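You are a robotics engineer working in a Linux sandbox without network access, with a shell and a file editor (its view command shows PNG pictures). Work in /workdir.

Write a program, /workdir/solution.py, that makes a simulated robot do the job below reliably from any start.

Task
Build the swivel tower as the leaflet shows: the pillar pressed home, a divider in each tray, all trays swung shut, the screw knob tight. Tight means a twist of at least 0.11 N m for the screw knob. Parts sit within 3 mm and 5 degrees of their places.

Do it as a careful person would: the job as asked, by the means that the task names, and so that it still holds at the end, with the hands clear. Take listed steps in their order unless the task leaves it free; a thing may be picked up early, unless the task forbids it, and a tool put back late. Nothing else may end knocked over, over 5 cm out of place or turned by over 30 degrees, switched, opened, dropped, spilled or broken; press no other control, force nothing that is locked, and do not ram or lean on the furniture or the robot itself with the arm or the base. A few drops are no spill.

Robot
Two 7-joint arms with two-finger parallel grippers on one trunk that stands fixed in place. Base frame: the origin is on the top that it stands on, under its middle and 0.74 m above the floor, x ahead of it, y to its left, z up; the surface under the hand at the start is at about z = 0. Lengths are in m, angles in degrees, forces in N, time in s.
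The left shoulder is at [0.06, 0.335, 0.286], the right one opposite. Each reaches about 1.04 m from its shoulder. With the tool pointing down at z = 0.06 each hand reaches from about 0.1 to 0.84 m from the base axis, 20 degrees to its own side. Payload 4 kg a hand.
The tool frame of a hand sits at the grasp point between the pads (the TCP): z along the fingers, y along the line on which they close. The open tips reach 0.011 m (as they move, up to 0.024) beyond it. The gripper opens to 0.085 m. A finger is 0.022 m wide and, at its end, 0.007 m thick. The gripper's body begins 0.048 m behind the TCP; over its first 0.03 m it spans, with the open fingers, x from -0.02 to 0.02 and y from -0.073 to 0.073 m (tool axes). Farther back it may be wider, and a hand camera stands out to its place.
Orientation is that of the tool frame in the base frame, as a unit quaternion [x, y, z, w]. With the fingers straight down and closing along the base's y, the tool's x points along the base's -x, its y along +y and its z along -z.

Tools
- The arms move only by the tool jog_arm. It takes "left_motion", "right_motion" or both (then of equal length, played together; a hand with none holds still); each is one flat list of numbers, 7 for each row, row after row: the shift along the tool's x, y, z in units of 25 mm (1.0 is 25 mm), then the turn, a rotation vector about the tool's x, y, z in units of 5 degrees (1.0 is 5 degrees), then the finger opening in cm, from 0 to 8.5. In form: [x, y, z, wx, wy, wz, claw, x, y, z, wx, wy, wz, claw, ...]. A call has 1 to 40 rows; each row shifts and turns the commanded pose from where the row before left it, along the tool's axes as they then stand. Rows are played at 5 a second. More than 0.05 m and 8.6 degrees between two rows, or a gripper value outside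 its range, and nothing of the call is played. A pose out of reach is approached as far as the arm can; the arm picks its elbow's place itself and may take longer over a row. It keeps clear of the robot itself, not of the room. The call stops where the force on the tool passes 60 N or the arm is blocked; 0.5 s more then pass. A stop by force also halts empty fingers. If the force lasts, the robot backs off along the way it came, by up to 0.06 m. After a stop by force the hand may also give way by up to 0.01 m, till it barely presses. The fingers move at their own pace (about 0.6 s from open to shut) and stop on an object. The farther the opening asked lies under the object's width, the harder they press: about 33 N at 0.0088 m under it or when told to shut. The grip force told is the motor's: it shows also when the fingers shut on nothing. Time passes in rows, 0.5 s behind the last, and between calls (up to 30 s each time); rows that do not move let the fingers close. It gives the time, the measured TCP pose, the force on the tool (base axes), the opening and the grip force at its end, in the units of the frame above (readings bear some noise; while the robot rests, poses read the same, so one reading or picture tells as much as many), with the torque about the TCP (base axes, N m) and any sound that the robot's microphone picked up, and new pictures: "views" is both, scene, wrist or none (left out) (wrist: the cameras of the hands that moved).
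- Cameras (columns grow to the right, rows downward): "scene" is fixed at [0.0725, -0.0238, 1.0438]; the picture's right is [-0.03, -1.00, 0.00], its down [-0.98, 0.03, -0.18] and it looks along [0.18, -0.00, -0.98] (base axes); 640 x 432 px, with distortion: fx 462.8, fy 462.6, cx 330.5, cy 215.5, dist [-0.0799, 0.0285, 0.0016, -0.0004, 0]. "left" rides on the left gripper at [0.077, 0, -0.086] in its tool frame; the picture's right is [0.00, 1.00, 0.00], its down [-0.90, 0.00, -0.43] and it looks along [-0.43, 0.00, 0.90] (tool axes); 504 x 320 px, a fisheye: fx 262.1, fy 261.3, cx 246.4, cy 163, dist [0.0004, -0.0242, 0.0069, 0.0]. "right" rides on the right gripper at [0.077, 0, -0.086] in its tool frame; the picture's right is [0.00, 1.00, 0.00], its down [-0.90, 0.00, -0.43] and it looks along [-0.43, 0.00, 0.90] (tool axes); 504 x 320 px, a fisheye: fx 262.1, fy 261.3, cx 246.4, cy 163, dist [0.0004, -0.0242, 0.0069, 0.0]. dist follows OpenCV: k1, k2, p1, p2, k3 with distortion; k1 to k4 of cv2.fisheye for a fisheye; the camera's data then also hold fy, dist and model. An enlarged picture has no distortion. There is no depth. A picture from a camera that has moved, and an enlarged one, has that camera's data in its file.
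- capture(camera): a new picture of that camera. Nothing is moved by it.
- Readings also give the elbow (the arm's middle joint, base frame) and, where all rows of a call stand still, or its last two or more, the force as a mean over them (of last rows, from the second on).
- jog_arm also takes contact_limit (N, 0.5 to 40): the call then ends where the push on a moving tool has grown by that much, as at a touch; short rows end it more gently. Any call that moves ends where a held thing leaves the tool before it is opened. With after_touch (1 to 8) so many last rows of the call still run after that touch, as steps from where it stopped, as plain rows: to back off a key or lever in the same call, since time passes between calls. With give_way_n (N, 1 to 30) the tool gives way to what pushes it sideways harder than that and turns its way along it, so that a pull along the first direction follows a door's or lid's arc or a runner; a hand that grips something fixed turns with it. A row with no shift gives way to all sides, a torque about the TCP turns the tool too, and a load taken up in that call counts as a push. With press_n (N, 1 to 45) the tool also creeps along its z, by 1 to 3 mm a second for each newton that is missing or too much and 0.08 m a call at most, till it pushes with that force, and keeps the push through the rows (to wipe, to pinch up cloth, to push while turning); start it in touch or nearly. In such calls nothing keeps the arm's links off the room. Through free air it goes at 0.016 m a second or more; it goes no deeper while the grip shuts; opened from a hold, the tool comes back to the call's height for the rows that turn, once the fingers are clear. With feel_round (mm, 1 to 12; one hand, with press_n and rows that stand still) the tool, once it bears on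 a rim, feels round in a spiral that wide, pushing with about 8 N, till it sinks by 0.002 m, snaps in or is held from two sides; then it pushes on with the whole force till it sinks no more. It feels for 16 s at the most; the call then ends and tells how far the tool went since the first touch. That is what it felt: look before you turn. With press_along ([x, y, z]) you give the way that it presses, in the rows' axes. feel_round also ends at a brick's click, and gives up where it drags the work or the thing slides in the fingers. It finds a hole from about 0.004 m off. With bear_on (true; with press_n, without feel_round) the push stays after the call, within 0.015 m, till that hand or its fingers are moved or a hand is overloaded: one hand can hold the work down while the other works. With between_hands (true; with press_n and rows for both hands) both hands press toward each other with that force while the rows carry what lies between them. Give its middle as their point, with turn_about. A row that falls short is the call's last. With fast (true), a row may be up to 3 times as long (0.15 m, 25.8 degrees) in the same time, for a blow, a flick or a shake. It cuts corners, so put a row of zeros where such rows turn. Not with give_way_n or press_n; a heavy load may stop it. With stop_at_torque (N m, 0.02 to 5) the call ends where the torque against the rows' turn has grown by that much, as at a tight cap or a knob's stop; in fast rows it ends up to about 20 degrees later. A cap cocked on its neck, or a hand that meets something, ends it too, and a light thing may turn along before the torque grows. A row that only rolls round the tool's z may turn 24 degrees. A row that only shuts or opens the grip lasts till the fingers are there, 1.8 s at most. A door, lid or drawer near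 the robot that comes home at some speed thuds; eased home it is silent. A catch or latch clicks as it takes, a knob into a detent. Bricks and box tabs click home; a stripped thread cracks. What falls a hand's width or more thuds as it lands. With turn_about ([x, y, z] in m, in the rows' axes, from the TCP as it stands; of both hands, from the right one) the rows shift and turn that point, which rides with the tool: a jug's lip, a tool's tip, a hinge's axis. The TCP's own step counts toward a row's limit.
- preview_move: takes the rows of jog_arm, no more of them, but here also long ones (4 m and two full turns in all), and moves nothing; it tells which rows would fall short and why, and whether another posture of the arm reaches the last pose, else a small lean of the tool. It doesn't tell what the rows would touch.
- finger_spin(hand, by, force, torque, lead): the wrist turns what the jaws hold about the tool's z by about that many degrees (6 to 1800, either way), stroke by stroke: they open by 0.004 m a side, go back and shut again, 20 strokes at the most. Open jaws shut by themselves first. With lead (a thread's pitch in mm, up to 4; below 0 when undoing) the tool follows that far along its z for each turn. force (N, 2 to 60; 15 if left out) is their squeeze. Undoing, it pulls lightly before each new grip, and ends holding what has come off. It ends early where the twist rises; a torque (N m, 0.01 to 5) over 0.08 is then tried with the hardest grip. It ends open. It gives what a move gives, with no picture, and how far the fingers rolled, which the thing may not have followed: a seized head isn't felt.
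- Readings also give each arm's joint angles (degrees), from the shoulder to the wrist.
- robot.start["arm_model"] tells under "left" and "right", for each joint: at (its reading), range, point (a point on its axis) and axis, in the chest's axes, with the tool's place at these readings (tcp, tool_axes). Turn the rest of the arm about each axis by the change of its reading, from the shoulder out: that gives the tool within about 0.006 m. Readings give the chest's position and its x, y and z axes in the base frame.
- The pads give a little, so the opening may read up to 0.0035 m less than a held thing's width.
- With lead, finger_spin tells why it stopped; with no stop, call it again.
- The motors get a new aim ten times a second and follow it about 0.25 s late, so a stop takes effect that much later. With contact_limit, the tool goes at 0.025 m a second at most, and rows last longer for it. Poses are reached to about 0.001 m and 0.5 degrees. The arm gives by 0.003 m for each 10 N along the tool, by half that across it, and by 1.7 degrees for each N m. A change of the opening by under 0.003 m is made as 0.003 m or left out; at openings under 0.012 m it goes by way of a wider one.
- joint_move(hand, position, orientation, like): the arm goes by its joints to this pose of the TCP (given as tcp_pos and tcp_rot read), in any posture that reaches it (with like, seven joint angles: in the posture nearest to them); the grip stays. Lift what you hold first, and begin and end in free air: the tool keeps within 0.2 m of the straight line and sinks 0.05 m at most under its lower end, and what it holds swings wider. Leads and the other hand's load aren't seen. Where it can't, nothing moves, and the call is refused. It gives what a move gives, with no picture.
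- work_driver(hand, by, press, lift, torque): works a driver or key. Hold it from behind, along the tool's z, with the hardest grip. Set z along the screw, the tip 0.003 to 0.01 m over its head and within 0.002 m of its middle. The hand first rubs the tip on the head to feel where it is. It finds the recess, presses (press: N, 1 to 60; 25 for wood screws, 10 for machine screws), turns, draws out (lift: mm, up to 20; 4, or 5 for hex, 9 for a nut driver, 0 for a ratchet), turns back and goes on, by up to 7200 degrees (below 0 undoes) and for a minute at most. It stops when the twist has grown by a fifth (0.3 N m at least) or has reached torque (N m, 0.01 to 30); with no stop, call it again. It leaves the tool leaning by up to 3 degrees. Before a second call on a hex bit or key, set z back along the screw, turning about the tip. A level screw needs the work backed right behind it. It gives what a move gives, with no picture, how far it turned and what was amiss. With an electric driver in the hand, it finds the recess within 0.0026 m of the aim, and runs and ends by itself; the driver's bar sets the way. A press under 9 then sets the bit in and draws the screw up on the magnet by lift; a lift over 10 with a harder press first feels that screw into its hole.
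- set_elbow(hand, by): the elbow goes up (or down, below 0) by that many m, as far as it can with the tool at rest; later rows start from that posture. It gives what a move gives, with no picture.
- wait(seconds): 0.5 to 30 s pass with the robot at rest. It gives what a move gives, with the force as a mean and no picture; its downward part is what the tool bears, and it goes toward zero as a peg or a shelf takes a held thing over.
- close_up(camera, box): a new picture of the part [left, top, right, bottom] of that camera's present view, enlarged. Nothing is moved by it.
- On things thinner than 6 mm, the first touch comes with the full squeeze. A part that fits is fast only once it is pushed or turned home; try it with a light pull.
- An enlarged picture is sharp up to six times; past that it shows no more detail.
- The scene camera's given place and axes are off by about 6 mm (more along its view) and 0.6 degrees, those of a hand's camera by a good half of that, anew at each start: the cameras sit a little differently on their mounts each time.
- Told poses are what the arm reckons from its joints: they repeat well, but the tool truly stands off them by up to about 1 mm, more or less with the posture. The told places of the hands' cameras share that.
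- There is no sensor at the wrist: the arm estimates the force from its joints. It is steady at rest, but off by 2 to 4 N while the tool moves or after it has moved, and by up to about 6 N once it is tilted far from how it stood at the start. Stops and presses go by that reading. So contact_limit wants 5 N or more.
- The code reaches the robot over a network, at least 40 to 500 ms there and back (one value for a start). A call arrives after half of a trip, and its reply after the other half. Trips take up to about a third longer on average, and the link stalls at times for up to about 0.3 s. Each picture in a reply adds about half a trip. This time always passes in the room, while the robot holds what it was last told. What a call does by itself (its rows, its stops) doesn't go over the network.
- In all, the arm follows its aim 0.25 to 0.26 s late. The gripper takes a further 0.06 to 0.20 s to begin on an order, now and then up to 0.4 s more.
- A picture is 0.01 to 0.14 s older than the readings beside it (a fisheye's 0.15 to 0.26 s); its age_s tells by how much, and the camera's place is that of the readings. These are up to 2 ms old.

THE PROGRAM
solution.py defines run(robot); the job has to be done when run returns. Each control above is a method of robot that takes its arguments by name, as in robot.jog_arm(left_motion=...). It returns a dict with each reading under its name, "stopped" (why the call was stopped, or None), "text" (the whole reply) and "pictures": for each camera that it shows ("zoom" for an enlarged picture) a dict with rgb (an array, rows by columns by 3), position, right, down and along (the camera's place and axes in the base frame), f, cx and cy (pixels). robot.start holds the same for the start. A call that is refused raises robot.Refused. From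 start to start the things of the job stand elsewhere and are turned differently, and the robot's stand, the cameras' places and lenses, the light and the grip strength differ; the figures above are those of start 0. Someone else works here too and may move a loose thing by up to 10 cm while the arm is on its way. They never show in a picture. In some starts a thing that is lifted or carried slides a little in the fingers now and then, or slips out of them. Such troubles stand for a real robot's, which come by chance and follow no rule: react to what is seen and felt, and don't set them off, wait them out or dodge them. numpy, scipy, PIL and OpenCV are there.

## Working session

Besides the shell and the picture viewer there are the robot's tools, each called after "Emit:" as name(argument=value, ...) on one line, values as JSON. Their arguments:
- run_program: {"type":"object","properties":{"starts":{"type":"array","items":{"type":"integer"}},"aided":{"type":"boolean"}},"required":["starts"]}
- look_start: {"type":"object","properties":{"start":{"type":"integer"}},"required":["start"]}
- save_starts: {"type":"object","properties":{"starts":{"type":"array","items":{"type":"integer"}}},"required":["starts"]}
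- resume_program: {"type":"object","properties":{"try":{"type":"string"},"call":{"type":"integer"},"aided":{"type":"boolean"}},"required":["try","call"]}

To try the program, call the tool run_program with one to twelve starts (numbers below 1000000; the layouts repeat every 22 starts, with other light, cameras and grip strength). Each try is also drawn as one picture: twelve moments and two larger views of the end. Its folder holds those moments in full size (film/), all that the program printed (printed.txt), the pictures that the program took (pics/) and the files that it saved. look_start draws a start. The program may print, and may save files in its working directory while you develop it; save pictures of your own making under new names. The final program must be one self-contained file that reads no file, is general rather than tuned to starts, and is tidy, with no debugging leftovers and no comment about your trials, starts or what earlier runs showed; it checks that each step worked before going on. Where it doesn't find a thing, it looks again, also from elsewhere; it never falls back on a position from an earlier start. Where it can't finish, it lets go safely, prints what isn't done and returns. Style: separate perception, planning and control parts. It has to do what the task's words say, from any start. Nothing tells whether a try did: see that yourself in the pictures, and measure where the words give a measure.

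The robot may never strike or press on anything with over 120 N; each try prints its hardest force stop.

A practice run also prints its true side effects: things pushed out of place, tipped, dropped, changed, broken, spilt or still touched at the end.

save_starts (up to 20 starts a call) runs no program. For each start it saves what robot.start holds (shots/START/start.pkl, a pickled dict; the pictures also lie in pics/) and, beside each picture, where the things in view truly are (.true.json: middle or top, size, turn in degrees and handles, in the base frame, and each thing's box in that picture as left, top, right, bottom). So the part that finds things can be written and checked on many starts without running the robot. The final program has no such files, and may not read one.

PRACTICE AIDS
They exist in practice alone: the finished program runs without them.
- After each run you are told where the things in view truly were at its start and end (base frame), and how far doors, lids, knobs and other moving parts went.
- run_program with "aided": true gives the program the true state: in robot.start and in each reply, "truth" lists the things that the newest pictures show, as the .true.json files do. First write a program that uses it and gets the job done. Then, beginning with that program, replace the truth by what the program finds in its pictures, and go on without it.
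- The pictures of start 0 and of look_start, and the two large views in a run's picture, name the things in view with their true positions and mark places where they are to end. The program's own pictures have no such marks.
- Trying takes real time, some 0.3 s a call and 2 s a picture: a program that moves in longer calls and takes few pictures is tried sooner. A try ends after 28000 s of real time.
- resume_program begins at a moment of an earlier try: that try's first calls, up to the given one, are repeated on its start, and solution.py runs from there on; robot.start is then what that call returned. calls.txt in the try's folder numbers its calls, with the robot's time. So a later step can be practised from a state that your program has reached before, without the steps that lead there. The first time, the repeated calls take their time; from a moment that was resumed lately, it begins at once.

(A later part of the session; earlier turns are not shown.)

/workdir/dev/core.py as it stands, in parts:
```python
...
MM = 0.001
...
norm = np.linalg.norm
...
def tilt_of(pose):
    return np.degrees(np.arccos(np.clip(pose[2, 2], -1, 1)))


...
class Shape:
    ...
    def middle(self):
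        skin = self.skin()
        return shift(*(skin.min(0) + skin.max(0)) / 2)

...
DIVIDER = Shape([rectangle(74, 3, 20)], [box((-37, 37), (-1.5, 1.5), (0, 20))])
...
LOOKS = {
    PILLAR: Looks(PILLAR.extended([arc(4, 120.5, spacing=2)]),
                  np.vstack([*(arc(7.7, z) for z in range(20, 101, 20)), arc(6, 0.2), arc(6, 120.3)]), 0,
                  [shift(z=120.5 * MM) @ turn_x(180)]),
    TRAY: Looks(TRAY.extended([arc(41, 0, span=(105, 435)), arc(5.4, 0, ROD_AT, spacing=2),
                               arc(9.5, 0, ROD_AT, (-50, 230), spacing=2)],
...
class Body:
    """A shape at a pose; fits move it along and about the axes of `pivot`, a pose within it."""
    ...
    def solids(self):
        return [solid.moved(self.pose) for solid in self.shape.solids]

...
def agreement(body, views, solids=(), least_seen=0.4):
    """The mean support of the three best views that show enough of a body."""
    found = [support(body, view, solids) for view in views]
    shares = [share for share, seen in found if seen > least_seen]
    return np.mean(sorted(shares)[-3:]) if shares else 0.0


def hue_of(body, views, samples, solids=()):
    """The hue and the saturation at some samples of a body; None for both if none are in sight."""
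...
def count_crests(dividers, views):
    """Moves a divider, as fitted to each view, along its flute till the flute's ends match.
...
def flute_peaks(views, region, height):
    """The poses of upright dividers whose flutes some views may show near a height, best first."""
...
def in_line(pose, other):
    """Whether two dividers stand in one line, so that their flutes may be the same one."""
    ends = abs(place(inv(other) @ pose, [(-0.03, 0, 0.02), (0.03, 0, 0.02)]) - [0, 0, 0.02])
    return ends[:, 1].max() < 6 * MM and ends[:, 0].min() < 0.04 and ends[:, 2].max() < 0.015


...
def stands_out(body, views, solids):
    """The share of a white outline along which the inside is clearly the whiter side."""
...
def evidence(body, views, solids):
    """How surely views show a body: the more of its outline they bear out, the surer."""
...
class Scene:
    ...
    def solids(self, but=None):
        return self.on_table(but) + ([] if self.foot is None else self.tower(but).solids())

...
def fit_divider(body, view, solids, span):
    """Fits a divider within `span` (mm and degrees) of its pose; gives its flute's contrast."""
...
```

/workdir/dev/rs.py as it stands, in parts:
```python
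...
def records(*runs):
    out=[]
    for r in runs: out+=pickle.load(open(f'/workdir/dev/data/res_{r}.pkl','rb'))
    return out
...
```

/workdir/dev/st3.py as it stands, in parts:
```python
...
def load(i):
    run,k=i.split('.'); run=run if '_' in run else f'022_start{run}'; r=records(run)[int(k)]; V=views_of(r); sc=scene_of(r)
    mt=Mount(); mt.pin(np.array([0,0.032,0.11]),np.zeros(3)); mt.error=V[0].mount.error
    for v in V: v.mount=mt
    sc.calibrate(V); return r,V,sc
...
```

```bash
cd /workdir; cat src/40_planning*
```

```text
# ======================================================================================
# Planning
# ======================================================================================

@dataclass(eq=False)
class Grip:
    """A way to hold a part."""
    pose: np.ndarray    # of the tool, in the part's frame
    width: float        # the opening that holds the part
    opening: float      # the opening that goes round it
    cost: float

    @property
    def lean(self):
        """How far the tool leans when the part is upright."""
        return 180 - tilt_of(self.pose)


@dataclass(eq=False)
class Kind:
    """A kind of part: its shape and the ways to hold it."""
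    shape: Shape
    grips: list                 # those in which it can be fitted
    spare: list                 # those that only serve to set it upright after a fall
    turns: tuple = (0,)         # turns about its z that leave it the same
    leeway: float = 2.5 * MM    # how far from its seat it may be seen to sit


@dataclass
class Step:
    """A step of the leaflet: a part, its seat in the tower, and the height where it enters."""
    name: str
    kind: Kind
    seat: np.ndarray
    entry: float

    @property
    def lift(self):
        """How far above its seat the part is clear of the tower."""
        return self.entry - self.seat[2, 3] + 7 * MM


def pinch(at, lean, depth, width, room, cost=0.0):
    """A grip that closes along the y of a frame, with the tips `depth` beyond its origin.

    The tool comes down along the frame's z, leaning toward its x.  The depth, the part's width
    and the room beside each open finger are in millimetres.
    """
    pose = at @ turn_y(lean) @ shift(z=finger_reach(width * MM) - depth * MM) @ DOWN
    return Grip(pose, width * MM, (width + 2 * room) * MM, cost)


def spot_at(x, y, z):
    return shift(x * MM, y * MM, z * MM)


def both_ways(grips):
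    """Grips with the camera on either side."""
    return [replace(grip, pose=grip.pose @ turn_z(roll)) for grip in grips for roll in (0, 180)]


def round_grips(height, depth, width, room, leans, cost=0):
    """Grips from all sides on something round that stands on the part's axis."""
    return both_ways(pinch(spot_at(0, 0, height) @ turn_z(yaw), lean, depth, width, room,
                           cost + min(lean / 25, 2))
                     for lean in leans for yaw in range(0, 360 if lean % 180 else 180, 15))


def wall_grips():
    """Grips on a tray's wall; the best are upright and let the camera look down on the sleeve."""
    grips = both_ways(pinch(turn_z(angle - 90) @ spot_at(0, 39.4, 17), lean, 7, 4.5, 6.75)
                      for angle in (-62, -45, -30, 32, 50, 130, 148, 210, 225, 242)
                      for lean in (0, 12, -12, 24, -24, 35, -35))
    return [replace(grip, cost=grip.lean / 25 + 2 * max(-grip.pose[2, 0], 0)
                    + ((inv(grip.pose) @ ROD)[0, 3] < -0.015)) for grip in grips]


def edge_grips():
    """Grips on a divider's top edge; those that lean keep the knuckles off the rod."""
    ways = ((0, 11.5, 0), (16, 11.5, 6), (13, 11.8, 12), (10, 12.7, 17), (6, 14, 24), (0, 15, 30))
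    return both_ways(pinch(spot_at(side * offset, 0, height), side * lean, 0, 3, 5.5,
                           lean / 40 + offset / 40)
                     for offset, height, lean in ways for side in (1, -1))


def fallen_divider_grips():
    """Grips across a divider that lies flat, and on its faces from the ends and from below."""
    across = [pinch(spot_at(x, 0, 10) @ turn_x(side * 90), lean, 2 - abs(lean) / 7, 20, 6,
                    abs(lean) / 15 + (24 - abs(x)) / 20)
              for x in (24, -24, 12, -12, 0) for side in (1, -1) for lean in (0, 18, -18)]
    ends = [pinch(spot_at(side * 28, 0, 10), side * lean, 4, 3, 5.5, 0.5)
            for side in (1, -1) for lean in (55, 90, 125, 155)]
    below = [pinch(spot_at(x, 0, 8), 180, 0, 3, 5.5, 1) for x in (22, -22, 0)]
    return both_ways(across + ends + below)


def face_grips(radius, height, thickness, angles):
    """Grips on both faces of a disc, from its rim."""
    return both_ways(pinch(turn_z(angle) @ spot_at(radius, 0, height) @ turn_y(90) @ turn_z(90),
                           0, 0, thickness, 6, 1) for angle in angles)


def ear_grips(at, depth, width, leans):
    """Grips across something round that stands out from a disc at a frame's x."""
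    return both_ways(pinch(at, lean, depth, width, 6, 1.5) for lean in leans)


ANY_TURN = tuple(range(0, 360, 15))
PILLAR_KIND = Kind(
    PILLAR, round_grips(103, 12, 16, 12, (0, 15, 28)),
    round_grips(100, 1, 16, 8, (45, 58)) + round_grips(85, 3, 16, 8, (58,))
    + round_grips(64, 5, 16, 8, (90, 115)) + round_grips(30, 5, 16, 8, (90, 125, 180)),
    ANY_TURN, 8 * MM)
TRAY_KIND = Kind(
    TRAY, wall_grips(),
    face_grips(26, 12, 24, (-60, -30, 0, 30, 150, 180, 210, 240))
    + ear_grips(spot_at(0, 55, 11) @ turn_z(90), 2, 19, (55, 90, 120, 150, 180)),
    leeway=5 * MM)
DIVIDER_KIND = Kind(DIVIDER, edge_grips(), fallen_divider_grips(), (0, 180), 4 * MM)
LID_KIND = Kind(
    LID, round_grips(18, 8, 17, 9.5, (0,)) + round_grips(19, 4, 17, 9.5, (18, 32)),
    round_grips(20, 0, 17, 8, (52,)) + face_grips(27, 3.5, 7, (-120, -90, -60, -30, 0, 30, 135))
    + ear_grips(spot_at(0, 55, 5) @ turn_z(90), 2, 25, (90, 120, 150, 180))
    + ear_grips(spot_at(-53, 0, 5) @ turn_z(180), 2, 22, (90, 120, 150, 180)))
KNOB_KIND = Kind(
    KNOB, round_grips(15, 7, 28, 8, (0,)),
    round_grips(15, 5, 28, 8, (18, 33)) + round_grips(14, 2, 28, 7, (45, 57))
    + round_grips(5, 0, 18, 7, (180,)) + round_grips(14, 3, 28, 6, (90, 125, 155), cost=2),
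    ANY_TURN, 9 * MM)
TURNING_GRIP = KNOB_KIND.grips[0]


def leaflet():
    """The steps of the leaflet, in their order."""
    steps = [Step("pillar", PILLAR_KIND, PEG @ shift(z=FOOT_TOP), PEG_TOP)]
    for level, tray in enumerate(TRAY_HUES):
        base = FOOT_TOP + level * TRAY_HEIGHT
        steps += [Step(tray, TRAY_KIND, shift(z=base), STUD_TOP),
                  Step(f"divider of the {tray}", DIVIDER_KIND, shift(z=base + TRAY_FLOOR),
                       base + TRAY_HEIGHT)]
    return steps + [Step("lid", LID_KIND, shift(z=LID_SEAT), STUD_TOP),
                    Step("knob", KNOB_KIND, ROD @ shift(z=THREAD_START), STUD_TOP)]


class Chain:
    """The kinematics of one arm."""
    WRIST = 0.3095
    LEAST_ROOM = np.radians([5, 4, 5, 3, 5, 3, 6])    # what each joint keeps from its ends

    def __init__(self, model, chest):
        self.zero, self.limits = np.radians(model["at"]), np.radians(model["range"])
        self.limits[4] = np.radians([-110, 110])    # farther round, the wrist would flip over
        self.refused = []                           # joints that the robot would not swing to
        self.points = place(chest, model["point"])
        self.axes = unit(np.array(model["axis"]) @ chest[:3, :3].T)
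        tool = shift(*model["tcp"])
        tool[:3, :3] = Rotation.from_matrix(np.array(model["tool_axes"]).T).as_matrix()
        self.tool = chest @ tool
        self.base, self.shoulder = shift(*self.points[0, :2]), self.points[1]
        self.upper = norm(self.points[3] - self.points[1])
        self.fore = norm(self.points[5] - self.points[3])

    def forward(self, joints):
        """The tool's pose, the Jacobian and the elbow's place."""
        rotation, offset, points, axes = np.eye(3), np.zeros(3), [], []
        for point, axis, angle in zip(self.points, self.axes, joints - self.zero):
            points.append(rotation @ point + offset)
            axes.append(rotation @ axis)
            rotation = rotation @ cv2.Rodrigues(axis * angle)[0]
            offset = points[-1] - rotation @ point
        pose = shift(*offset)
        pose[:3, :3] = rotation
        pose = pose @ self.tool
        return pose, np.c_[np.cross(axes, pose[:3, 3] - points), axes].T, points[3]

    def solve(self, joints, pose, free=1.0, rounds=6):
        """The nearest joints that reach a pose, moving only the free ones, and the elbow's place."""
        for _ in range(rounds):
            now, jacobian, elbow = self.forward(joints)
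            jacobian = jacobian * free
            turned = cv2.Rodrigues(pose[:3, :3] @ now[:3, :3].T)[0].ravel()
            error = np.r_[pose[:3, 3] - now[:3, 3], turned]
            step = jacobian.T @ np.linalg.solve(jacobian @ jacobian.T + 1e-5 * np.eye(6), error)
            joints = joints + step / max(1, 2 * abs(step).max())
            if norm(error) < 0.01:
                return joints, elbow
        return None, None

    def follow(self, joints, poses):
        """The joints along a path, moved as little as can be, as the arm does it.

        Returns the last joints and the elbow's places, or None if a joint nears its end.
        """
        least, elbows = np.minimum(self.LEAST_ROOM, self.room(joints) - 0.01), []
        for pose in poses:
            joints, elbow = self.solve(joints, pose)
            if joints is None or (self.room(joints) < least).any():
                return None
            elbows.append(elbow)
        return joints, np.array(elbows)

    def natural(self, pose, swivel):
        """The joints that reach a pose with the elbow up and the third at `swivel`, or None."""
        joints = np.radians([0, 15, swivel, 90, 0, 75, 0])
        have, want = (complex(*(self.wrist(tool) - self.shoulder)[:2])
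                      for tool in (self.forward(joints)[0], pose))
        joints[0] = np.angle(want / have) * np.sign(self.axes[0, 2])
        tool, jacobian, _ = self.forward(joints)
        joints[6] = np.radians(yaw_of(inv(tool) @ pose)) * np.sign(jacobian[3:, 6] @ tool[:3, 2])
        joints = self.solve(joints, pose, np.arange(7) != 2, 20)[0]
        if joints is None:
            return None
        joints = np.radians(wrap(np.degrees(joints)))
        return joints if (self.room(joints) > self.LEAST_ROOM).all() else None

    def room(self, joints):
        return np.minimum(joints - self.limits[:, 0], self.limits[:, 1] - joints)

    def wrist(self, pose):
        return pose[:3, 3] - self.WRIST * pose[:3, 2]

    def forearm(self, pose):
        """The direction of the forearm with the elbow up."""
        out = self.wrist(pose) - self.shoulder
        length = norm(out)
        along = np.clip((length ** 2 + self.fore ** 2 - self.upper ** 2) / (2 * length),
                        -self.fore, self.fore)
        under = unit(out * out[2] - [0, 0, length ** 2])
        return (out / length * along + under * np.sqrt(self.fore ** 2 - along ** 2)) / self.fore

    def roll(self, pose):
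        """About the angle of the last joint for a pose: 180 with the camera toward the base."""
        x, y, _ = self.forearm(pose) @ pose[:3, :3]
        return np.degrees(np.arctan2(-y, x))

    def upright(self, point, roll):
        """The pose that points straight down at a point with the given roll."""
        pose = shift(*point) @ DOWN
        return pose @ turn_z(roll - self.roll(pose))

    def is_easy(self, joints):
        """Whether the elbow is still near its highest place and the shoulder is not wound up."""
        pose, _, elbow = self.forward(joints)
        out = unit(self.wrist(pose) - self.shoulder)
        aside = unit(np.cross([0, 0, 1], out)) @ (elbow - self.shoulder)
        return abs(aside) < 0.17 and abs(joints[2]) < np.radians(80)

    def strain(self, pose):
        """How awkward a pose is with the elbow up: 0 is easy, inf is out of reach."""
        out = self.wrist(pose) - self.shoulder
        length = norm(out)
        if not 0.252 < length < self.upper + self.fore - 0.018:
            return np.inf
        forearm, side = self.forearm(pose), unit(np.cross([0, 0, 1], out))
        ahead, aside, under = np.array([forearm, side, np.cross(side, forearm)]) @ pose[:3, 2]
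        bend, twist = np.degrees(np.arctan2([np.hypot(aside, under), abs(aside)], [ahead, under]))
        over = np.maximum([(0.29 - length) / 0.04, (length - 0.66) / 0.05, (bend - 98) / 12,
                           (32 - bend) / 14, (twist - 70) / 20, (abs(self.roll(pose)) - 140) / 25], 0)
        return np.inf if bend > 113 or twist > 105 else float((over ** 2).sum())

    def balls(self, poses, elbows):
        """Balls (x, y, z, radius) that hold the arm and its hand at each pose of a path."""
        poses, share = np.array(poses), np.linspace(0.2, 1, 5)[:, None, None]
        wrists = poses[:, :3, 3] - self.WRIST * poses[:, :3, 2]
        links = np.vstack([self.shoulder + share * (elbows - self.shoulder),
                           elbows + share * (wrists - elbows)]).reshape(-1, 3)
        hand = np.vstack([place(pose, HAND_BALLS[:, :3]) for pose in poses])
        return np.vstack([np.c_[links, np.full(len(links), 0.05)],
                          np.c_[hand, np.tile(HAND_BALLS[:, 3], len(poses))]])


HAND_BALLS = np.array([(0, 0, -250, 50), (0, 0, -195, 48), (0, 0, -135, 45), (55, 22, -158, 35),
                       (55, -22, -158, 35), (80, 0, -105, 27), (-38, 0, -105, 28), (0, 0, -80, 35),
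                       (0, 48, -68, 28), (0, -48, -68, 28), (0, 0, -30, 32), (0, 0, 5, 22)]) * MM


def ball_gap(first, second):
    return (cdist(first[:, :3], second[:, :3]) - first[:, 3:] - second[:, 3]).min()


def glide(start, end, step=0.048, angle=8.3, extra_roll=0, pivot=None):
    """Poses from one pose to another: in a straight line, or in an arc round `pivot`."""
    axis = np.cross(start[:3, 2], end[:3, 2])
    swing = unit(axis) * np.arctan2(norm(axis), start[:3, 2] @ end[:3, 2])
    roll = yaw_of(inv(turn(swing) @ start) @ end) + extra_roll
    a, b = start[:3, 3], end[:3, 3]
    length = norm(b - a)
    if pivot is not None:
        first, last = complex(*a[:2] - pivot), complex(*b[:2] - pivot)
        length = np.hypot(abs(np.log(last / first)) * max(abs(first), abs(last)), b[2] - a[2])
    count = int(np.ceil(max(1, length / step, np.hypot(roll, np.degrees(norm(swing))) / angle)))
    poses = []
    for t in np.arange(1, count + 1) / count:
        pose = turn(swing * t) @ start @ turn_z(roll * t)
        pose[:3, 3] = a + (b - a) * t
        if pivot is not None:
            spot = first * (last / first) ** t
            pose[:2, 3] = pivot + [spot.real, spot.imag]
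        poses.append(pose)
    return poses


def raised(pose, height):
    """The pose, lifted to at least that height."""
    return shift(z=max(height - pose[2, 3], 0)) @ pose


def climb(start, end):
    """The poses straight up or down from one pose to another; none if they are the same."""
    return glide(start, end) if abs(end[2, 3] - start[2, 3]) > 1e-6 else []


@dataclass
class Route:
    """A way for an arm, the joints at its end and the room that it sweeps.

    A leg is a list of poses for the tool, or one pose with the joints to swing to.
    """
    legs: list
    joints: np.ndarray
    balls: np.ndarray

    def __add__(self, later):
        return Route(self.legs + later.legs, later.joints, np.vstack([self.balls, later.balls]))

< truncated lines 328-472 >
...ef glides(self, side, joints, start, end, clear):
        """The lowest clear routes in rows: a straight one, and one round the shoulder."""
        chain = self.chains[side]
        roll = 360 * round((chain.roll(end) - chain.roll(start) - yaw_of(inv(start) @ end)) / 360)
        for pivot in (None, chain.shoulder[:2]):
            for height in np.arange(min(start[2, 3], end[2, 3]), 0.45, 0.02):
                up, over = raised(start, height), raised(end, height)
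                if clear([up, *glide(up, over, 0.02, 12, roll, pivot)], 0.015):
                    poses = (climb(start, up) + glide(up, over, extra_roll=roll, pivot=pivot)
                             + climb(over, end))
                    route = self.trace(side, joints, poses)
                    if route:
                        yield route
                    break

    def swings(self, side, joints, start, end, clear):
        """Clear routes that cross over by the joints, into the posture with the elbow up."""
        chain = self.chains[side]
        heights = np.arange(min(start[2, 3], end[2, 3]), 0.45, 0.03)
        for swivel in (0, 35, -35):
            for height in heights[heights > 0.11]:
                up, over = raised(start, height), raised(end, height)
                goal = chain.natural(over, swivel)
                if goal is None or any(abs(goal - other).max() < 0.3 for other in chain.refused):
                    continue
                first = self.trace(side, joints, climb(start, up))
                last = first and self.trace(side, goal, climb(over, end))
                if not last:
                    continue
                poses, _, elbows = zip(*map(chain.forward, np.linspace(first.joints, goal, 24)))
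                balls, path = self.sweep(side, poses, elbows), np.array(poses)[:, :3, 3]
                if (balls is not None and balls[:, 2].min() > 0.08 and clear(poses, 0.035)
                        and cdist(path, np.linspace(path[0], path[-1])).min(1).max() < 0.18
                        and path[:, 2].min() > height - 0.04):
                    yield first + Route([(over, goal)], goal, balls) + last
                    break

    def parking(self, side, joints, start, things, wanted, taken):
        """A route that leaves the room that is `wanted` and keeps out of the room that is `taken`."""
        chain, outward = self.chains[side], 1 if side == "left" else -1
        roll = np.clip(chain.roll(start), -120, 120)
        for margin, out, angle in itertools.product((0.12, 0.06, 0.02, 0), (0.38, 0.5),
                                                    range(-20, 121, 20)):
            point = place(chain.base @ turn_z(outward * angle), (out, 0, 0.32))
            end = chain.upright(point, roll)
            if ball_gap(np.c_[place(end, HAND_BALLS[:, :3]), HAND_BALLS[:, 3]], wanted) < margin:
                continue
            route = self.route(side, joints, start, end, things)
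            if (route and ball_gap(chain.balls([end], chain.forward(route.joints)[2][None]), wanted)
                    > margin and ball_gap(route.balls, taken) > -0.01):
                return route
        return None

    def roll_range(self, side, joints, pose, gap, things):
        """The least and the greatest roll that the tool can take on the spot, and their room."""
        chain, ends, balls = self.chains[side], [], [np.empty((0, 4))]
        for way in (-1, 1):
            at, roll = joints, chain.roll(pose)
            while way * roll < 120:
                rolled = chain.upright(pose[:3, 3], roll + 8 * way)
                route = self.crowding(rolled, gap, things) < np.inf and self.trace(side, at, [rolled])
                if not route:
                    break
                at, roll = route.joints, roll + 8 * way
                balls.append(route.balls)
            ends.append(roll)
        return *ends, np.vstack(balls)

    def picks(self, source, arms, grips):
        """All ways to take a part that are in reach and clear, the cheapest first."""
        picks = []
        for (side, (_, now)), grip in itertools.product(arms.items(), grips):
            chain, pose = self.chains[side], source.pose @ grip.pose
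            if pose[2, 2] < -0.4:
                failed = sum(norm((pose - other)[:3, 3]) < 0.012
                             and abs(pose[:3, 1] @ other[:3, 1]) > 0.9 for other in self.shunned)
                cost = (grip.cost + 2 * failed + self.effort(side, source, pose, grip.opening)
                        + abs(chain.roll(pose) - chain.roll(now)) / 600)
                picks += [Transfer(side, grip, None, cost)] * bool(cost < np.inf)
        return sorted(picks, key=lambda pick: pick.cost)

    def choices(self, kind, source, target, picks):
        """The transfers that begin with some picks and end clear, the cheapest first."""
        choices = []
        for pick, angle in itertools.product(picks, kind.turns):
            chain, grip, part = self.chains[pick.side], pick.grip, target.pose @ turn_z(angle)
            cost = pick.cost + self.effort(pick.side, target, part @ grip.pose, grip.opening)
            if cost < np.inf:
                cost += abs(chain.roll(part @ grip.pose) - chain.roll(source.pose @ grip.pose)) / 600
                choices.append(Transfer(pick.side, grip, part, cost))
        return sorted(choices, key=lambda choice: choice.cost)

    def effort(self, side, site, pose, opening):
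        """How hard it is for an arm to work at a pose: 0 is easy, inf is impossible."""
        chain = self.chains[side]
        strain, room = chain.strain(pose), self.neighbour[side].distance(chain.wrist(pose))
        if strain == np.inf or room < 0.06:
            return np.inf
        strain += max((0.16 - room) / 0.05, 0) ** 2
        key = tuple(np.rint(pose[:3].ravel() * 1000).astype(int))
        if key not in site.crowding:
            site.crowding[key] = self.crowding(pose, opening, site.things)
        return strain + site.crowding[key]

    def visit(self, side, joints, start, site, low, load=()):
        """The route to a site, down to a pose there and up again, or None."""
        high = shift(z=site.above) @ low
        over = self.route(side, joints, start, high, site.things, load, site.above, True)
        dip = over and self.trace(side, over.joints, climb(high, low) + climb(low, high))
        return dip and over + dip

    def rehearse(self, kind, source, target, choice, arms):
        """Whether the arm can make a transfer from where it is; notes the room that it needs."""
        side, grip = choice.side, choice.grip
        if (side, grip) not in source.visits:
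            source.visits[side, grip] = self.visit(side, *arms[side], source, source.pose @ grip.pose)
        route = source.visits[side, grip]
        if route and target:
            start = shift(z=source.above) @ source.pose @ grip.pose
            load = place(inv(grip.pose), kind.shape.skin())
            then = self.visit(side, route.joints, start, target, choice.target @ grip.pose, load)
            route = then and route + then
        choice.balls = route and route.balls
        return bool(route)

    def transfer(self, kind, source, target, arms, picks):
        """The cheapest transfer that an arm can follow, or None; with no target, a mere pick."""
        tried = []
        for choice in self.choices(kind, source, target, picks) if target else picks:
            pick = source.pose @ choice.grip.pose
            alike = sum(side == choice.side and norm(pose - pick) < 0.3 for side, pose in tried)
            if alike < 2 and len(tried) < 16:
                if self.rehearse(kind, source, target, choice, arms):
                    return choice
                tried.append((choice.side, pick))
        return None

    def free_spots(self, shape, things):
        """A few places on the table with room for a part, as near to both arms as can be."""
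        radius = norm(shape.skin()[:, :2], axis=1).max() / MM
        disc = np.vstack([arc((radius + 8) * share, 2, spacing=8) for share in (1, 0.7, 0.35)])

        def ease(spot):
            return sum(min(chain.strain(chain.upright(place(spot, (0, 0, 0.03)), 0)), 3)
                       for chain in self.chains.values())

        def room(spot):
            return clearance(place(spot, disc[:, :3]), things + self.robot + self.bench)

        spots = [self.place @ shift(x, y) for x in np.arange(-0.39, -0.02, 0.03)
                 for y in np.arange(-0.23, 0.36, 0.03)]
        chosen = []
        for spot in sorted(spots, key=lambda spot: ease(spot) - 5 * min(room(spot), 0.04)):
            if len(chosen) < 6 and room(spot) > 0 and all(apart(spot, s) > 0.07 for s in chosen):
                chosen.append(spot)
        return chosen

    def stops(self, kind, things, target, arms):
        """Where a part may be stood on its way to a target, each with the cost of going on."""
        stops = []
        for spot in self.free_spots(kind.shape, things):
            for angle in (0,) if kind.turns == ANY_TURN else np.arange(4) * 90 / len(kind.turns):
                stop = Site(spot @ turn_z(angle), things, self.HOVER)
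                onward = self.choices(kind, stop, target, self.picks(stop, arms, kind.grips))
                stops.append((onward[0].cost if onward else 100, stop))
        return sorted(stops, key=lambda stop: stop[0])

    def relay(self, kind, source, stops, arms, picks):
        """The cheapest transfer to one of some stops, and its cost with that of going on."""
        ways = [(choice.cost + onward, stop) for onward, stop in stops
                for choice in self.choices(kind, source, stop, picks)[:1]]
        for cost, stop in sorted(ways, key=lambda way: way[0])[:8]:
            choice = self.transfer(kind, source, stop, arms, picks)
            if choice:
                return cost, choice
        return np.inf, None

    def landings(self, kind, side, grip, stops):
        """The poses at which an arm can stand a part that it holds, the best first."""
        costs = [(onward + self.effort(side, stop, pose @ grip.pose, grip.opening), pose)
                 for onward, stop in stops for pose in (stop.pose @ turn_z(a) for a in kind.turns)]
        return [pose for cost, pose in sorted(costs, key=lambda way: way[0]) if cost < 100]

    def layings(self, kind, side, grip, things):
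        """The poses at which an arm that points straight down can lay down a part that it holds."""
        height = max(place(inv(grip.pose), kind.shape.skin())[:, 2].max(), finger_reach(grip.width))
        return [self.chains[side].upright(place(spot, (0, 0, height)), roll) @ inv(grip.pose)
                for spot in self.free_spots(kind.shape, things) for roll in (0, 90, -90)]

    def can_share(self, first, second):
        """Whether two hands keep clear of each other in their grips on one part."""
        if first.pose[:3, 2] @ second.pose[:3, 2] > 0.55:
            return False
        for still, moving in ((first, second), (second, first)):
            solids = [solid.moved(inv(moving.pose) @ still.pose)
                      for solid in finger_solids(still.width) + hand_solids(still.width)]
            for gap, back in ((moving.width, 0), (moving.opening, 0), (moving.opening, 0.02)):
                if clearance(np.vstack(self.skin(gap)) - [0, 0, back], solids) < 4 * MM:
                    return False
        return True

    def takeovers(self, kind, side, held, stops):
        """Grips for the other arm on a held part: first those in which it can stand the part,
        then those from which it can hand it back in such a grip, then any that lean less."""
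        grips = sorted(kind.grips + kind.spare, key=lambda grip: grip.cost + grip.lean / 100)

        @functools.cache
        def stands(side, grip):
            return grip.lean < 60 and any(
                onward < 100 and self.chains[side].strain(stop.pose @ turn_z(angle) @ grip.pose) < 2
                for onward, stop in stops for angle in kind.turns[::2])

        def returns(grip):
            return any(stands(side, other) and self.can_share(grip, other) for other in grips[:150])

        for suits in (lambda grip: stands(opposite(side), grip), returns,
                      lambda grip: grip.lean < held.lean - 30):
            yield from (grip for grip in grips if self.can_share(held, grip) and suits(grip))

    def meetings(self, side, held, taken, things):
        """The poses of a part at which the other arm can take it over, each with its cost."""
        across = unit(held.pose[:3, 2] - taken.pose[:3, 2]) * (-1 if side == "left" else 1)
        frame = shift(*held.pose[:3, 3])
        frame[:3, :3] = Rotation.align_vectors([across], [[0, 1, 0]])[0].as_matrix()
        hands, found = ((side, held), (opposite(side), taken)), []
        middle = np.clip(self.place[1, 3], -0.3, 0.3)
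        for roll, pitch in itertools.product(range(-45, 46, 15), range(0, 360, 20)):
            attitude = turn_x(roll) @ turn_y(pitch) @ inv(frame)
            if max((attitude @ grip.pose)[2, 2] for _, grip in hands) > 0.05:
                continue
            for x, y, yaw in itertools.product((0.26, 0.36), (0, middle / 2, middle), (0, 30, -30)):
                pose = shift(x, y, 0.23) @ turn_z(yaw) @ attitude
                cost = sum(self.chains[arm].strain(pose @ grip.pose) for arm, grip in hands)
                found.append((cost + 3 * abs(y - middle) + abs(roll) / 90 + abs(yaw) / 90, pose))
        site = Site(shift(), things, 0)
        found = [(cost + sum(self.effort(arm, site, pose @ grip.pose, grip.opening)
                             for arm, grip in hands), pose)
                 for cost, pose in sorted(found, key=lambda way: way[0])[:12]]
        return [way for way in found if way[0] < 12]

    def handover(self, kind, side, held, stops, arms, things):
        """How the other arm can take over a held part, or None."""
        taker, ways = opposite(side), []
        for grip in itertools.islice(self.takeovers(kind, side, held, stops), 40):
            ways += [Transfer(taker, grip, pose, cost + grip.cost)
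                     for cost, pose in self.meetings(side, held, grip, things)[:3]]
            if len(ways) > 15:
                break
        load = place(inv(held.pose), kind.shape.skin())
        for way in sorted(ways, key=lambda way: way.cost):
            giving, taking = way.target @ held.pose, way.target @ way.grip.pose
            out, ready = (pose @ shift(z=-self.STANDOFF) for pose in (giving, taking))
            first = self.route(side, *arms[side], giving, things, load)
            held_out = hand_at(giving, held.width) + Body(kind.shape, way.target).solids()
            second = first and self.route(taker, *arms[taker], ready, things + held_out)
            if (second and self.trace(taker, second.joints, glide(ready, taking))
                    and self.trace(side, first.joints, glide(giving, out))):
                return way
        return None
```

```bash
cd /workdir/dev; cat st3.py st4.py st5.py st2.py rec.py ed.py; ls data
```

```text
from rs import *; from util import save, overlay
import core
def load(i):
    run,k=i.split('.'); run=run if '_' in run else f'022_start{run}'; r=records(run)[int(k)]; V=views_of(r); sc=scene_of(r)
    mt=Mount(); mt.pin(np.array([0,0.032,0.11]),np.zeros(3)); mt.error=V[0].mount.error
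    for v in V: v.mount=mt
    sc.calibrate(V); return r,V,sc
def table(r,V,sc):
    sh=getattr(m,r['shape']); looks=LOOKS[sh]; so=sc.solids(); reg=[r['near'][:2,3]-r['reach'],r['near'][:2,3]+r['reach']]; out=[]
    for p in [*r['poses'],*Heap(V,reg,so).guesses(r['name'],looks,0.039)]:
        b=Body(looks.shape,p,sh.middle()); refine([b],V,(5,5,5,10,10,10),so,doubts=(3,2,1.2,0.7,0.4))
        e=min(((b.frame[:3,3]-t['centre'])/MM for t in r['truth']),key=norm,default=np.full(3,999))
        out.append((evidence(b,V,so),agreement(b,V,so,0.1),bool(rests(b,so,6*MM)),looks_right(r['name'],b,looks,V,so),e,tilt_of(b.pose),b))
    return sorted(out,key=lambda o:-o[0])
if __name__=='__main__':
    ims=[]
    for i in sys.argv[1:]:
        r,V,sc=load(i); T=table(r,V,sc); print(i,r['name'],[(t['tilt'],t['centre']) for t in r['truth']],len(T))
        for o in T[:3]+[o for o in T[3:] if norm(o[4])<8][:2]: print('   %.1f %.2f'%o[:2],o[2],o[3],o[4].round(),round(o[5]))
        t=r['truth'][0]; b=next((o[6] for o in T if norm(o[4])<10),None)
        for v in V:
            if b: ims.append(overlay(v,[b],sc.solids(),2,300,i))
            else:
                c=v.project(np.array([t['centre']]))[0][0]; ims.append(cv2.resize(cv2.getRectSubPix(v.picture['rgb'],(150,150),tuple(c)),(300,300),interpolation=cv2.INTER_CUBIC))
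    save(ims,6)
from st3 import *
ims=[]
for i in sys.argv[1:]:
    r,V,sc=load(i); so=sc.solids(); t=min(r['truth'],key=lambda t:norm(t['centre'][:2]-r['near'][:2,3])); reg=[r['near'][:2,3]-r['reach'],r['near'][:2,3]+r['reach']]
    known=[b.pose for b in sc.loose.values() if b.shape is DIVIDER]; tried=[]
    for p in flute_peaks(V,reg,0.027):
        if len(tried)<8 and not any(in_line(p,o) for o in known+tried): tried.append(p)
    print(i,t['centre'],t['tilt'],t['yaw'])
    for p in tried:
        c,q=locate_flute(p,V,so); print('  ',((p[:2,3]-t['centre'][:2])/MM).round(),round(yaw_of(p)),'->',round(float(c),2),(((q@DIVIDER.middle())[:3,3]-t['centre'])/MM).round(),[bool(in_line(q,o)) for o in known].count(True))
    b=r['found'] is not None and Body(LOOKS[DIVIDER].shape,r['found'])
    if b: print('found',evidence(b,V,so),agreement(b,V,so,0.1),stands_out(b,V,so))
    for v in V:
        c=v.project(np.array([t['centre']]))[0][0]; ims.append(overlay(v,[b],so,1)[::1,::1] if b else cv2.resize(cv2.getRectSubPix(v.picture['rgb'],(252,252),tuple(c)),(504,504),interpolation=cv2.INTER_CUBIC))
save(ims,3)
"""st5.py SHAPE part parts: runs Scene.stray on all records"""
from st3 import *
log=[]; ev=core.evidence; bo=core.best_of
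def hook(found,least): log.append((least,list(found))); return bo(found,least)
core.best_of=hook
ids=[f'{s}.{k}' for s in (1,3,5,6,8,12,14,19) for k,r in enumerate(records(f'022_start{s}')) if r['shape'] in sys.argv[1].split(',')]
for i in (ids[int(sys.argv[2])::int(sys.argv[3])] if ids else sys.argv[1:]):
    r,V,sc=load(i); sc.calibrate=lambda v:None; sh=getattr(m,r['shape']); log.clear(); t0=time.time()
    b=sc.stray(r['name'],sh,V,r['near'],r['reach'],r['poses']); F=sorted(log[0][1],key=lambda f:-f[0])
    t=min(r['truth'],key=lambda t:norm(t['centre'][:2]-r['near'][:2,3]),default=None)
    s=f"{i} {r['shape']} {r['reach']} true {((t['centre'][:2]-r['near'][:2,3])/MM).round().astype(int).tolist()} t{t['tilt']}" if t else f"{i} none"
    if F:
        e,p=F[0]; other=[f for f in F if f[1][:3,2]@p[:3,2]<0.9][:1]
        s+=f" | {'OK' if b else '--'} {e:.1f} t{tilt_of(p):.0f} off {(((p@sh.middle())[:3,3]-t['centre'])/MM).round().astype(int).tolist() if t else ''}"+''.join(f" next {e:.1f} t{tilt_of(p):.0f}" for e,p in other)
    print(s,f'{time.time()-t0:.0f}s',flush=True)
from rs import *; import core
log=[]; bo=core.best_of
def hook(found,least): log.append(list(found)); return bo(found,least)
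core.best_of=hook
for r in cases('DIVIDER')[int(sys.argv[1])::2]:
    t=r['target']; V=close_of(r); sc=scene_of(r); t0=time.time(); log.clear()
    mt=Mount(); mt.pin(np.array([0,0.032,0.11]),np.zeros(3)); mt.error=V[0].mount.error
    for v in V: v.mount=mt
    # earlier drops are known things
    for k,o in enumerate(r['truth']):
        if norm(np.subtract(o['centre'],t['centre']))>0.004 and o['tilt']<10 and all(norm((b.pose@b.shape.middle())[:3,3]-o['centre'])>0.005 for b in sc.loose.values()): sc.loose[f'x{k}']=Body(DIVIDER,shift(*o['centre'])@turn_z(o['yaw'])@shift(z=-0.01))
    b=sc.stray(r['name'],DIVIDER,V,shift(*t['centre']),0.08)
    F=sorted(log[0],key=lambda f:-f[0]); fl=[e for e,p in F if b and p[:3,2]@b.pose[:3,2]<-0.8][:1]
    s=f"{label(r,b.pose)}{miss(r,b.pose)[0].round().astype(int).tolist()} t{tilt_of(b.pose):.0f}" if b else 'None'
    print(r['id'],int(t['centre'][2]*1000),t['tilt'],s.replace(', ',','),f"e{F[0][0]:.1f}" if F else '',*[f"flip{e:.1f}" for e in fl],[round(float(c),2) for c,_ in sorted(log[1],key=lambda f:-f[0])[:2]] if len(log)>1 else '',f'{time.time()-t0:.0f}s',flush=True)


# ---------------------------------------------------------------- dev recorder
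import pickle as _pk, os as _os, sys as _sys, time as _time, traceback as _tb
class _Rec:
    def __init__(s, robot, past=None):
        s._r, s.Refused, s._past, s._f, s._n = robot, robot.Refused, list(past or []), open("log.pkl", "wb"), 0
        s.start = s._past.pop(0)[2] if s._past else robot.start
        s._save("start", {}, s.start)
    def _save(s, name, kw, reply):
        if isinstance(reply, dict) and reply.get("pictures"):
            reply = dict(reply, pictures={k: dict(p, rgb=cv2.imencode(".png", p["rgb"], [cv2.IMWRITE_PNG_COMPRESSION, 1])[1]) for k, p in reply["pictures"].items()})
        _pk.dump((name, kw, reply), s._f); s._f.flush()
    def __getattr__(s, name):
        def call(**kw):
            if s._past:
                was, _, reply = s._past.pop(0)
                assert was == name, (was, name, s._n)
            else:
                try: reply = getattr(s._r, name)(**kw)
                except s.Refused as e: reply = str(e)
            s._n += 1; s._save(name, kw, reply)
            if isinstance(reply, dict) and "clock" in reply:
                s._t0 = s.__dict__.get("_t0", reply["clock"])
                if reply["clock"] - s._t0 > LIMIT: raise RuntimeError("dev time limit")
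            if isinstance(reply, str): raise s.Refused(reply)
            return reply
        return call
def _load(path):
    out = []
    with open(path, "rb") as f:
        while True:
            try: name, kw, r = _pk.load(f)
            except EOFError: return out
            if isinstance(r, dict):
                for p in (r.get("pictures") or {}).values(): p["rgb"] = cv2.imdecode(p["rgb"], cv2.IMREAD_COLOR)
            out.append((name, kw, r))
SNAP, LIMIT = None, 1000
def _job(robot):
    if not SNAP: return Job(_Rec(robot))
    S = _pk.load(open(SNAP, "rb")); job = Job(_Rec(robot, [("start", {}, S["start"])])); sc = job.scene
    unpack = lambda d: {k: Body(globals()[s], p) for k, (s, p) in d.items()}
    sc.foot, sc.fixed, sc.loose, sc.built = S["foot"], unpack(S["fixed"]), unpack(S["loose"]), unpack(S["built"])
    for s, a in job.arms.items():
        a.read(S["last"]); a.mount.error, a.mount.weight, a.aim, a.claw = S["arms"][s]
    job.last_seen, job.screwed, job.working, job.pressed = S["last_seen"], S["screwed"], job.arms.get(S["working"]), "pillar" in sc.built
    if S["hold"]:
        side, name, pose, tool = S["hold"]; kind = next(s.kind for s in job.steps if s.name == name)
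        job.hold = Hold(job.arms[side], kind.shape, min(kind.grips + kind.spare, key=lambda g: norm(g.pose - pose)), tool)
    job.planner.set_bench(sc.bench()); job.survey = lambda: None
    add = job.add; job.add = lambda step: None if step.name in sc.built else add(step)
    job.resumed = S["step"]
    return job
def _go(job):
    job.run()
def run(robot):
    _go(_job(robot))
def sub(f,a,b,c=1):
    f='/workdir/src/'+[x for x in __import__('os').listdir('/workdir/src') if x.startswith(f)][0]
    s=open(f).read(); assert s.count(a)>=1,(f,a); open(f,'w').write(s.replace(a,b,c))
def between(f,a,b,new):
    """replaces from the start of a up to (not including) b"""
    f='/workdir/src/'+[x for x in __import__('os').listdir('/workdir/src') if x.startswith(f)][0]
    s=open(f).read(); i=s.index(a); j=s.index(b,i+len(a)) if b else len(s); open(f,'w').write(s[:i]+new+s[j:])
drops.pkl
res_019_start0.pkl
res_019_start10.pkl
res_019_start3.pkl
res_020_start11.pkl
res_020_start13.pkl
res_020_start14.pkl
res_020_start15.pkl
res_020_start16.pkl
res_020_start17.pkl
res_020_start18.pkl
res_020_start19.pkl
res_022_start1.pkl
res_022_start12.pkl
res_022_start14.pkl
res_022_start19.pkl
res_022_start3.pkl
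res_022_start5.pkl
res_022_start6.pkl
res_022_start8.pkl
res_023_start0.pkl
res_023_start18.pkl
res_023_start3.pkl
res_023_start7.pkl
res_hover.pkl
```

```bash
cd /workdir/dev; cat rs.py | head -40; cat > st6.py <<'EOF'
"""per-view flute contrasts for the best peaks of all divider records"""
from st3 import *
def lf(pose, views, solids):
    for span in ((4, 6, 0, 0, 0, 4), (3, 6, 0, 0, 0, 2.4)):
        dividers = [Body(DIVIDER, pose) for _ in views]
        contrasts = np.array([fit_divider(*pair, solids, span) for pair in zip(dividers, views)])
        count_crests(dividers, views)
        pose = dividers[contrasts.argmax()].pose
    return contrasts
for run in sys.argv[1:]:
  for k,r in enumerate(records(run)):
    if r['shape']!='DIVIDER': continue
    i=f'{run}.{k}'; r,V,sc=load(i); so=sc.solids(); t=min(r['truth'],key=lambda t:norm(t['centre'][:2]-r['near'][:2,3]),default=None); reg=[r['near'][:2,3]-r['reach'],r['near'][:2,3]+r['reach']]
    known=[b.pose for b in sc.loose.values() if b.shape is DIVIDER]; tried=[]
    for p in flute_peaks(V,reg,0.027):
        if len(tried)<3 and not any(in_line(p,o) for o in known+tried): tried.append(p)
    T=[(((t['centre'][:2]-r['near'][:2,3])/MM).round().astype(int).tolist(),int(t['centre'][2]*1000),t['tilt']) for t in r['truth'] if all(norm((o@DIVIDER.middle())[:3,3]-t['centre'])>0.006 for o in known)]
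    s=f"{i} r{r['reach']} {T} |"
    for p in tried: s+=f" {((p[:2,3]-r['near'][:2,3])/MM).round().astype(int).tolist()} {lf(p,V,so).round(2).tolist()}"
    if r['found'] is not None:
        b=Body(LOOKS[DIVIDER].shape,r['found']); s+=f" || found {(((b.pose@DIVIDER.middle())[:3,3]-r['near'][:3,3]*[1,1,0])/MM).round().astype(int).tolist()} t{tilt_of(b.pose):.0f} e{evidence(b,V,so):.1f} a{agreement(b,V,so,0.1):.2f} so{stands_out(b,V,so):.2f} hs{np.round(hue_of(b,V,LOOKS[DIVIDER].patches,so+b.solids()),2)}"
    print(s.replace(', ',','),flush=True)
EOF
export OMP_NUM_THREADS=1; (python3 st6.py 023_start0 023_start3 > o1.txt 2>&1 & python3 st6.py 023_start7 023_start18 > o2.txt 2>&1; wait); cat o1.txt o2.txt
```

```text
"""rs.py: loader of rescue records"""
import pickle, sys, time, glob
import numpy as np, cv2
import core as m
from core import *
np.set_printoptions(precision=3,suppress=True,linewidth=200)
def records(*runs):
    out=[]
    for r in runs: out+=pickle.load(open(f'/workdir/dev/data/res_{r}.pkl','rb'))
    return out
def views_of(rec):
    V=[]
    for pic,err,cover in rec['views']:
        mt=Mount(); mt.error=err
        V.append(View(dict(pic,rgb=cv2.imdecode(pic['rgb'],cv2.IMREAD_COLOR)),mt,[Solid(*c) for c in cover]))
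    return V
def scene_of(rec):
    sc=Scene(); sc.foot=rec['foot']
    for k in('fixed','loose','built'): setattr(sc,k,{n:Body(getattr(m,s),p) for n,(s,p) in rec[k].items()})
    return sc
if __name__=='__main__':
    for run in sys.argv[1:]:
        for k,r in enumerate(records(run)):
            sh=getattr(m,r['shape']); c=(r['top'][0]@sh.middle())[:3,3]*1000 if r['top'] else None
            print(run,k,r['n'],r['name'][:12],r['reach'],len(r['views']),r['near'][:2,3].round(2),c if c is None else c.round(),[((np.array(t['centre'])*1000).round().astype(int).tolist(),t.get('tilt')) for t in r['truth'] if t['centre'][2]!=0.018][:3])
def close_of(rec): return views_of(dict(views=rec['close']))
ALL=[f'020_start{s}' for s in (11,13,14,15,16,17,18,19)]
def cases(shape=None,runs=None):
    out=[]
    for run in runs or ALL:
        for k,r in enumerate(records(run)):
            r['id']=f'{run[-2:]}.{k}'
            if 'close' in r and r['close'] and shape in (None,r['shape']): out.append(r)
    return out
def miss(r,pose):
    sh=getattr(m,r['shape']); t=r['target']; e=((pose@sh.middle())[:3,3]-t['centre'])/MM
    return e,tilt_of(pose)
def label(r,pose):
    sh=getattr(m,r['shape']); c=(pose@sh.middle())[:3,3]
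    t=min(r['truth']+[r['target']],key=lambda t:norm(c-t['centre'])); e=(c-t['centre'])/MM
023_start0.0 r0.12 [([29,-26],18,0)] | [27,-26] [0.27,0.23,0.21] [-82,43] [0.08,0.1,0.13] [-68,30] [0.07,0.07,0.1]
023_start0.1 r0.12 [([189,-26],18,0)] | [70,37] [0.03,0.14,0.05] [76,67] [0.04,0.14,0.07] [117,110] [0.07,0.13,0.06]
023_start0.2 r0.12 [([29,134],18,0)] | [-80,-69] [0.24,0.14,0.04] [-96,-107] [0.26,0.09,0.02] [-72,-63] [0.26,0.12,0.04] || found [37,46,14] t78 e3.3 a0.54 so0.87 hs[38.94  0.19]
023_start0.3 r0.08 [([-8,88],18,0)] | [5,3] [0.11,0.13,0.17] [31,-2] [0.11,0.11,0.13] [7,27] [0.1,0.12,0.1]
023_start0.4 r0.12 [([29,-186],18,0)] | [-85,-120] [0.13,0.07,0.09] [-26,-71] [0.05,0.05,0.06] [-88,-84] [0.11,0.07,0.08]
023_start0.5 r0.12 [([-131,-26],18,0)] | [-81,-24] [0.11,0.12,0.11] [-103,-113] [0.05,0.11,0.07] [-109,-37] [0.08,0.08,0.05]
023_start0.6 r0.12 [([189,134],18,0)] | [28,-69] [0.14,0.2,0.04] [41,-106] [0.15,0.23,0.09] [-1,-107] [0.19,0.17,0.06]
023_start0.7 r0.12 [([189,-186],18,0)] | [-42,6] [0.04,0.03,0.02] [-4,115] [0.04,0.04,0.03] [-56,-24] [0.06,0.06,0.07]
023_start0.8 r0.12 [([-131,134],18,0)] | [-115,106] [0.18,0.24,0.39] [-107,95] [0.09,0.1,0.07] [-76,-96] [0.05,0.1,0.06]
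023_start0.9 r0.12 [([-131,-186],18,0)] | [-4,117] [0.05,0.06,0.05] [94,-19] [0.04,0.09,0.12] [-24,76] [0.07,0.12,0.04]
023_start3.0 r0.12 [([82,-76],10,0)] | [84,-76] [0.33,0.42,0.35] [-104,49] [0.03,0.0,0.06] [-91,110] [0.08,0.09,-0.0]
023_start3.1 r0.12 [([242,-76],10,0)] | [115,107] [0.1,0.04,0.04] [97,67] [0.08,0.0,0.01] [108,95] [0.13,0.07,0.03]
023_start3.2 r0.12 [([82,84],10,0)] | [80,83] [0.35,0.43,0.43] [23,5] [0.14,0.1,0.09] [18,11] [0.14,0.11,0.1] || found [82,84,10] t0 e-3.2 a0.16 so0.22 hs[43.6   0.07]
023_start3.3 r0.08 [([0,0],10,0)] | [3,-1] [0.51,0.51,0.52] [25,-34] [0.1,0.15,0.1] [18,-21] [0.09,0.14,0.13] || found [29,-42,14] t96 e2.3 a0.49 so0.88 hs[36.98  0.24]
Traceback (most recent call last):
  File "/workdir/dev/st6.py", line 21, in <module>
    b=Body(LOOKS[DIVIDER].shape,r['found']); s+=f" || found {(((b.pose@DIVIDER.middle())[:3,3]-r['near'][:3,3]*[1,1,0])/MM).round().astype(int).tolist()} t{tilt_of(b.pose):.0f} e{evidence(b,V,so):.1f} a{agreement(b,V,so,0.1):.2f} so{stands_out(b,V,so):.2f} hs{np.round(hue_of(b,V,LOOKS[DIVIDER].patches,so+b.solids()),2)}"
                                                                                                                                                                                                                                                                    ~~~~~~~~^^^^^^^^^^^^^^^^^^^^^^^^^^^^^^^^^^^^^^^^^^^^^^^^^^^^
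TypeError: unsupported operand type(s) for *: 'NoneType' and 'float'
023_start7.0 r0.12 [([83,-62],18,23)] | [76,-67] [0.08,0.13,0.19] [-34,-6] [0.04,0.03,0.03] [-12,-17] [0.08,0.08,0.04]
023_start7.1 r0.12 [([243,-62],18,23)] | [87,119] [0.07,0.05,0.03] [108,96] [0.06,0.1,0.04] [93,105] [0.07,0.1,0.07]
023_start7.2 r0.12 [([83,98],18,23)] | [69,96] [0.09,0.26,0.12] [73,82] [0.04,0.09,0.05] [102,49] [0.05,0.09,0.05]
023_start7.3 r0.12 [([83,-222],18,23)] | [-72,-38] [0.1,0.09,0.09] [-61,59] [0.09,0.08,0.09] [-61,-57] [0.09,0.08,0.12]
023_start7.4 r0.12 [([-77,-62],18,23)] | [-68,-64] [0.14,0.11,0.26] [-59,-108] [0.05,0.04,0.08] [-83,-77] [0.08,0.07,0.07]
023_start7.5 r0.12 [([243,98],18,23)] | [13,-80] [0.02,0.02,0.03] [107,87] [0.02,0.02,0.02] [95,59] [0.01,0.02,0.02]
023_start7.6 r0.12 [([243,-222],18,23)] | [75,-35] [0.14,0.11,0.08] [97,61] [0.06,0.09,0.1] [85,-40] [0.11,0.09,0.12]
023_start7.7 r0.12 [([-77,98],18,23)] | [-50,95] [0.18,0.24,0.27] [-62,20] [0.06,0.08,0.12] [-18,52] [0.05,0.06,0.08] || found [63,-87,14] t76 e2.3 a0.46 so0.81 hs[37.85  0.23]
023_start7.8 r0.08 [([-140,184],18,23)] | [31,28] [0.12,0.09,0.11] [3,28] [0.11,0.11,0.12] [-8,3] [0.12,0.12,0.11] || found [16,74,24] t25 e3.5 a0.61 so0.92 hs[37.75  0.25]
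023_start7.9 r0.12 [([-156,115],18,23)] | [-114,116] [0.1,0.06,0.04] [-108,103] [0.09,0.05,0.04] [-118,99] [0.11,0.06,0.05] || found [0,-18,14] t87 e3.2 a0.54 so0.87 hs[37.99  0.23]
023_start7.10 r0.08 [([-157,132],18,23)] | [16,-27] [0.11,0.11,0.09] [7,1] [0.1,0.12,0.12] [26,6] [0.1,0.14,0.08]
023_start7.11 r0.12 [([4,115],18,23)] | [-6,110] [0.2,0.24,0.14] [16,64] [0.09,0.12,0.06] [24,69] [0.09,0.08,0.1]
023_start7.12 r0.12 [([-156,275],18,23)] | [39,59] [0.07,0.13,0.06] [20,60] [0.07,0.12,0.05] [16,88] [0.06,0.09,0.08] || found [0,91,15] t80 e1.8 a0.44 so0.85 hs[39.3   0.22]
023_start7.13 r0.08 [([-157,184],18,23)] | [5,-3] [0.11,0.15,0.13] [9,-29] [0.11,0.1,0.15] [26,-28] [0.1,0.11,0.13]
023_start7.14 r0.12 [([-156,-45],18,23)] | [-87,-77] [0.07,0.03,0.07] [-117,-41] [0.08,0.06,0.08] [-79,117] [0.03,0.06,0.02]
023_start7.15 r0.12 [([-316,115],18,23)] | [95,22] [0.03,0.0,0.06] [86,29] [0.05,0.0,0.06] [100,16] [0.01,0.0,0.08]
023_start18.0 r0.12 [([100,-36],10,0)] | [100,-38] [0.29,0.37,0.31] [-63,-1] [0.08,0.07,0.08] [-59,35] [0.04,0.04,0.1]
023_start18.1 r0.12 [([260,-36],10,0)] | [117,-20] [0.11,0.04,0.02] [88,10] [0.04,0.05,0.03] [93,-1] [0.07,0.04,0.04]
023_start18.2 r0.12 [([100,124],10,0)] | [85,55] [0.11,0.09,0.08] [88,35] [0.09,0.11,0.07] [95,28] [0.08,0.12,0.08]
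023_start18.3 r0.12 [([100,-196],10,0)] | [-88,42] [0.15,0.1,0.13] [-93,46] [0.14,0.12,0.12] [59,81] [0.15,0.13,0.13]
Traceback (most recent call last):
  File "/workdir/dev/st6.py", line 21, in <module>
    b=Body(LOOKS[DIVIDER].shape,r['found']); s+=f" || found {(((b.pose@DIVIDER.middle())[:3,3]-r['near'][:3,3]*[1,1,0])/MM).round().astype(int).tolist()} t{tilt_of(b.pose):.0f} e{evidence(b,V,so):.1f} a{agreement(b,V,so,0.1):.2f} so{stands_out(b,V,so):.2f} hs{np.round(hue_of(b,V,LOOKS[DIVIDER].patches,so+b.solids()),2)}"
                                                                                                                                                                                                                                                                    ~~~~~~~~^^^^^^^^^^^^^^^^^^^^^^^^^^^^^^^^^^^^^^^^^^^^^^^^^^^^
TypeError: unsupported operand type(s) for *: 'NoneType' and 'float'
```

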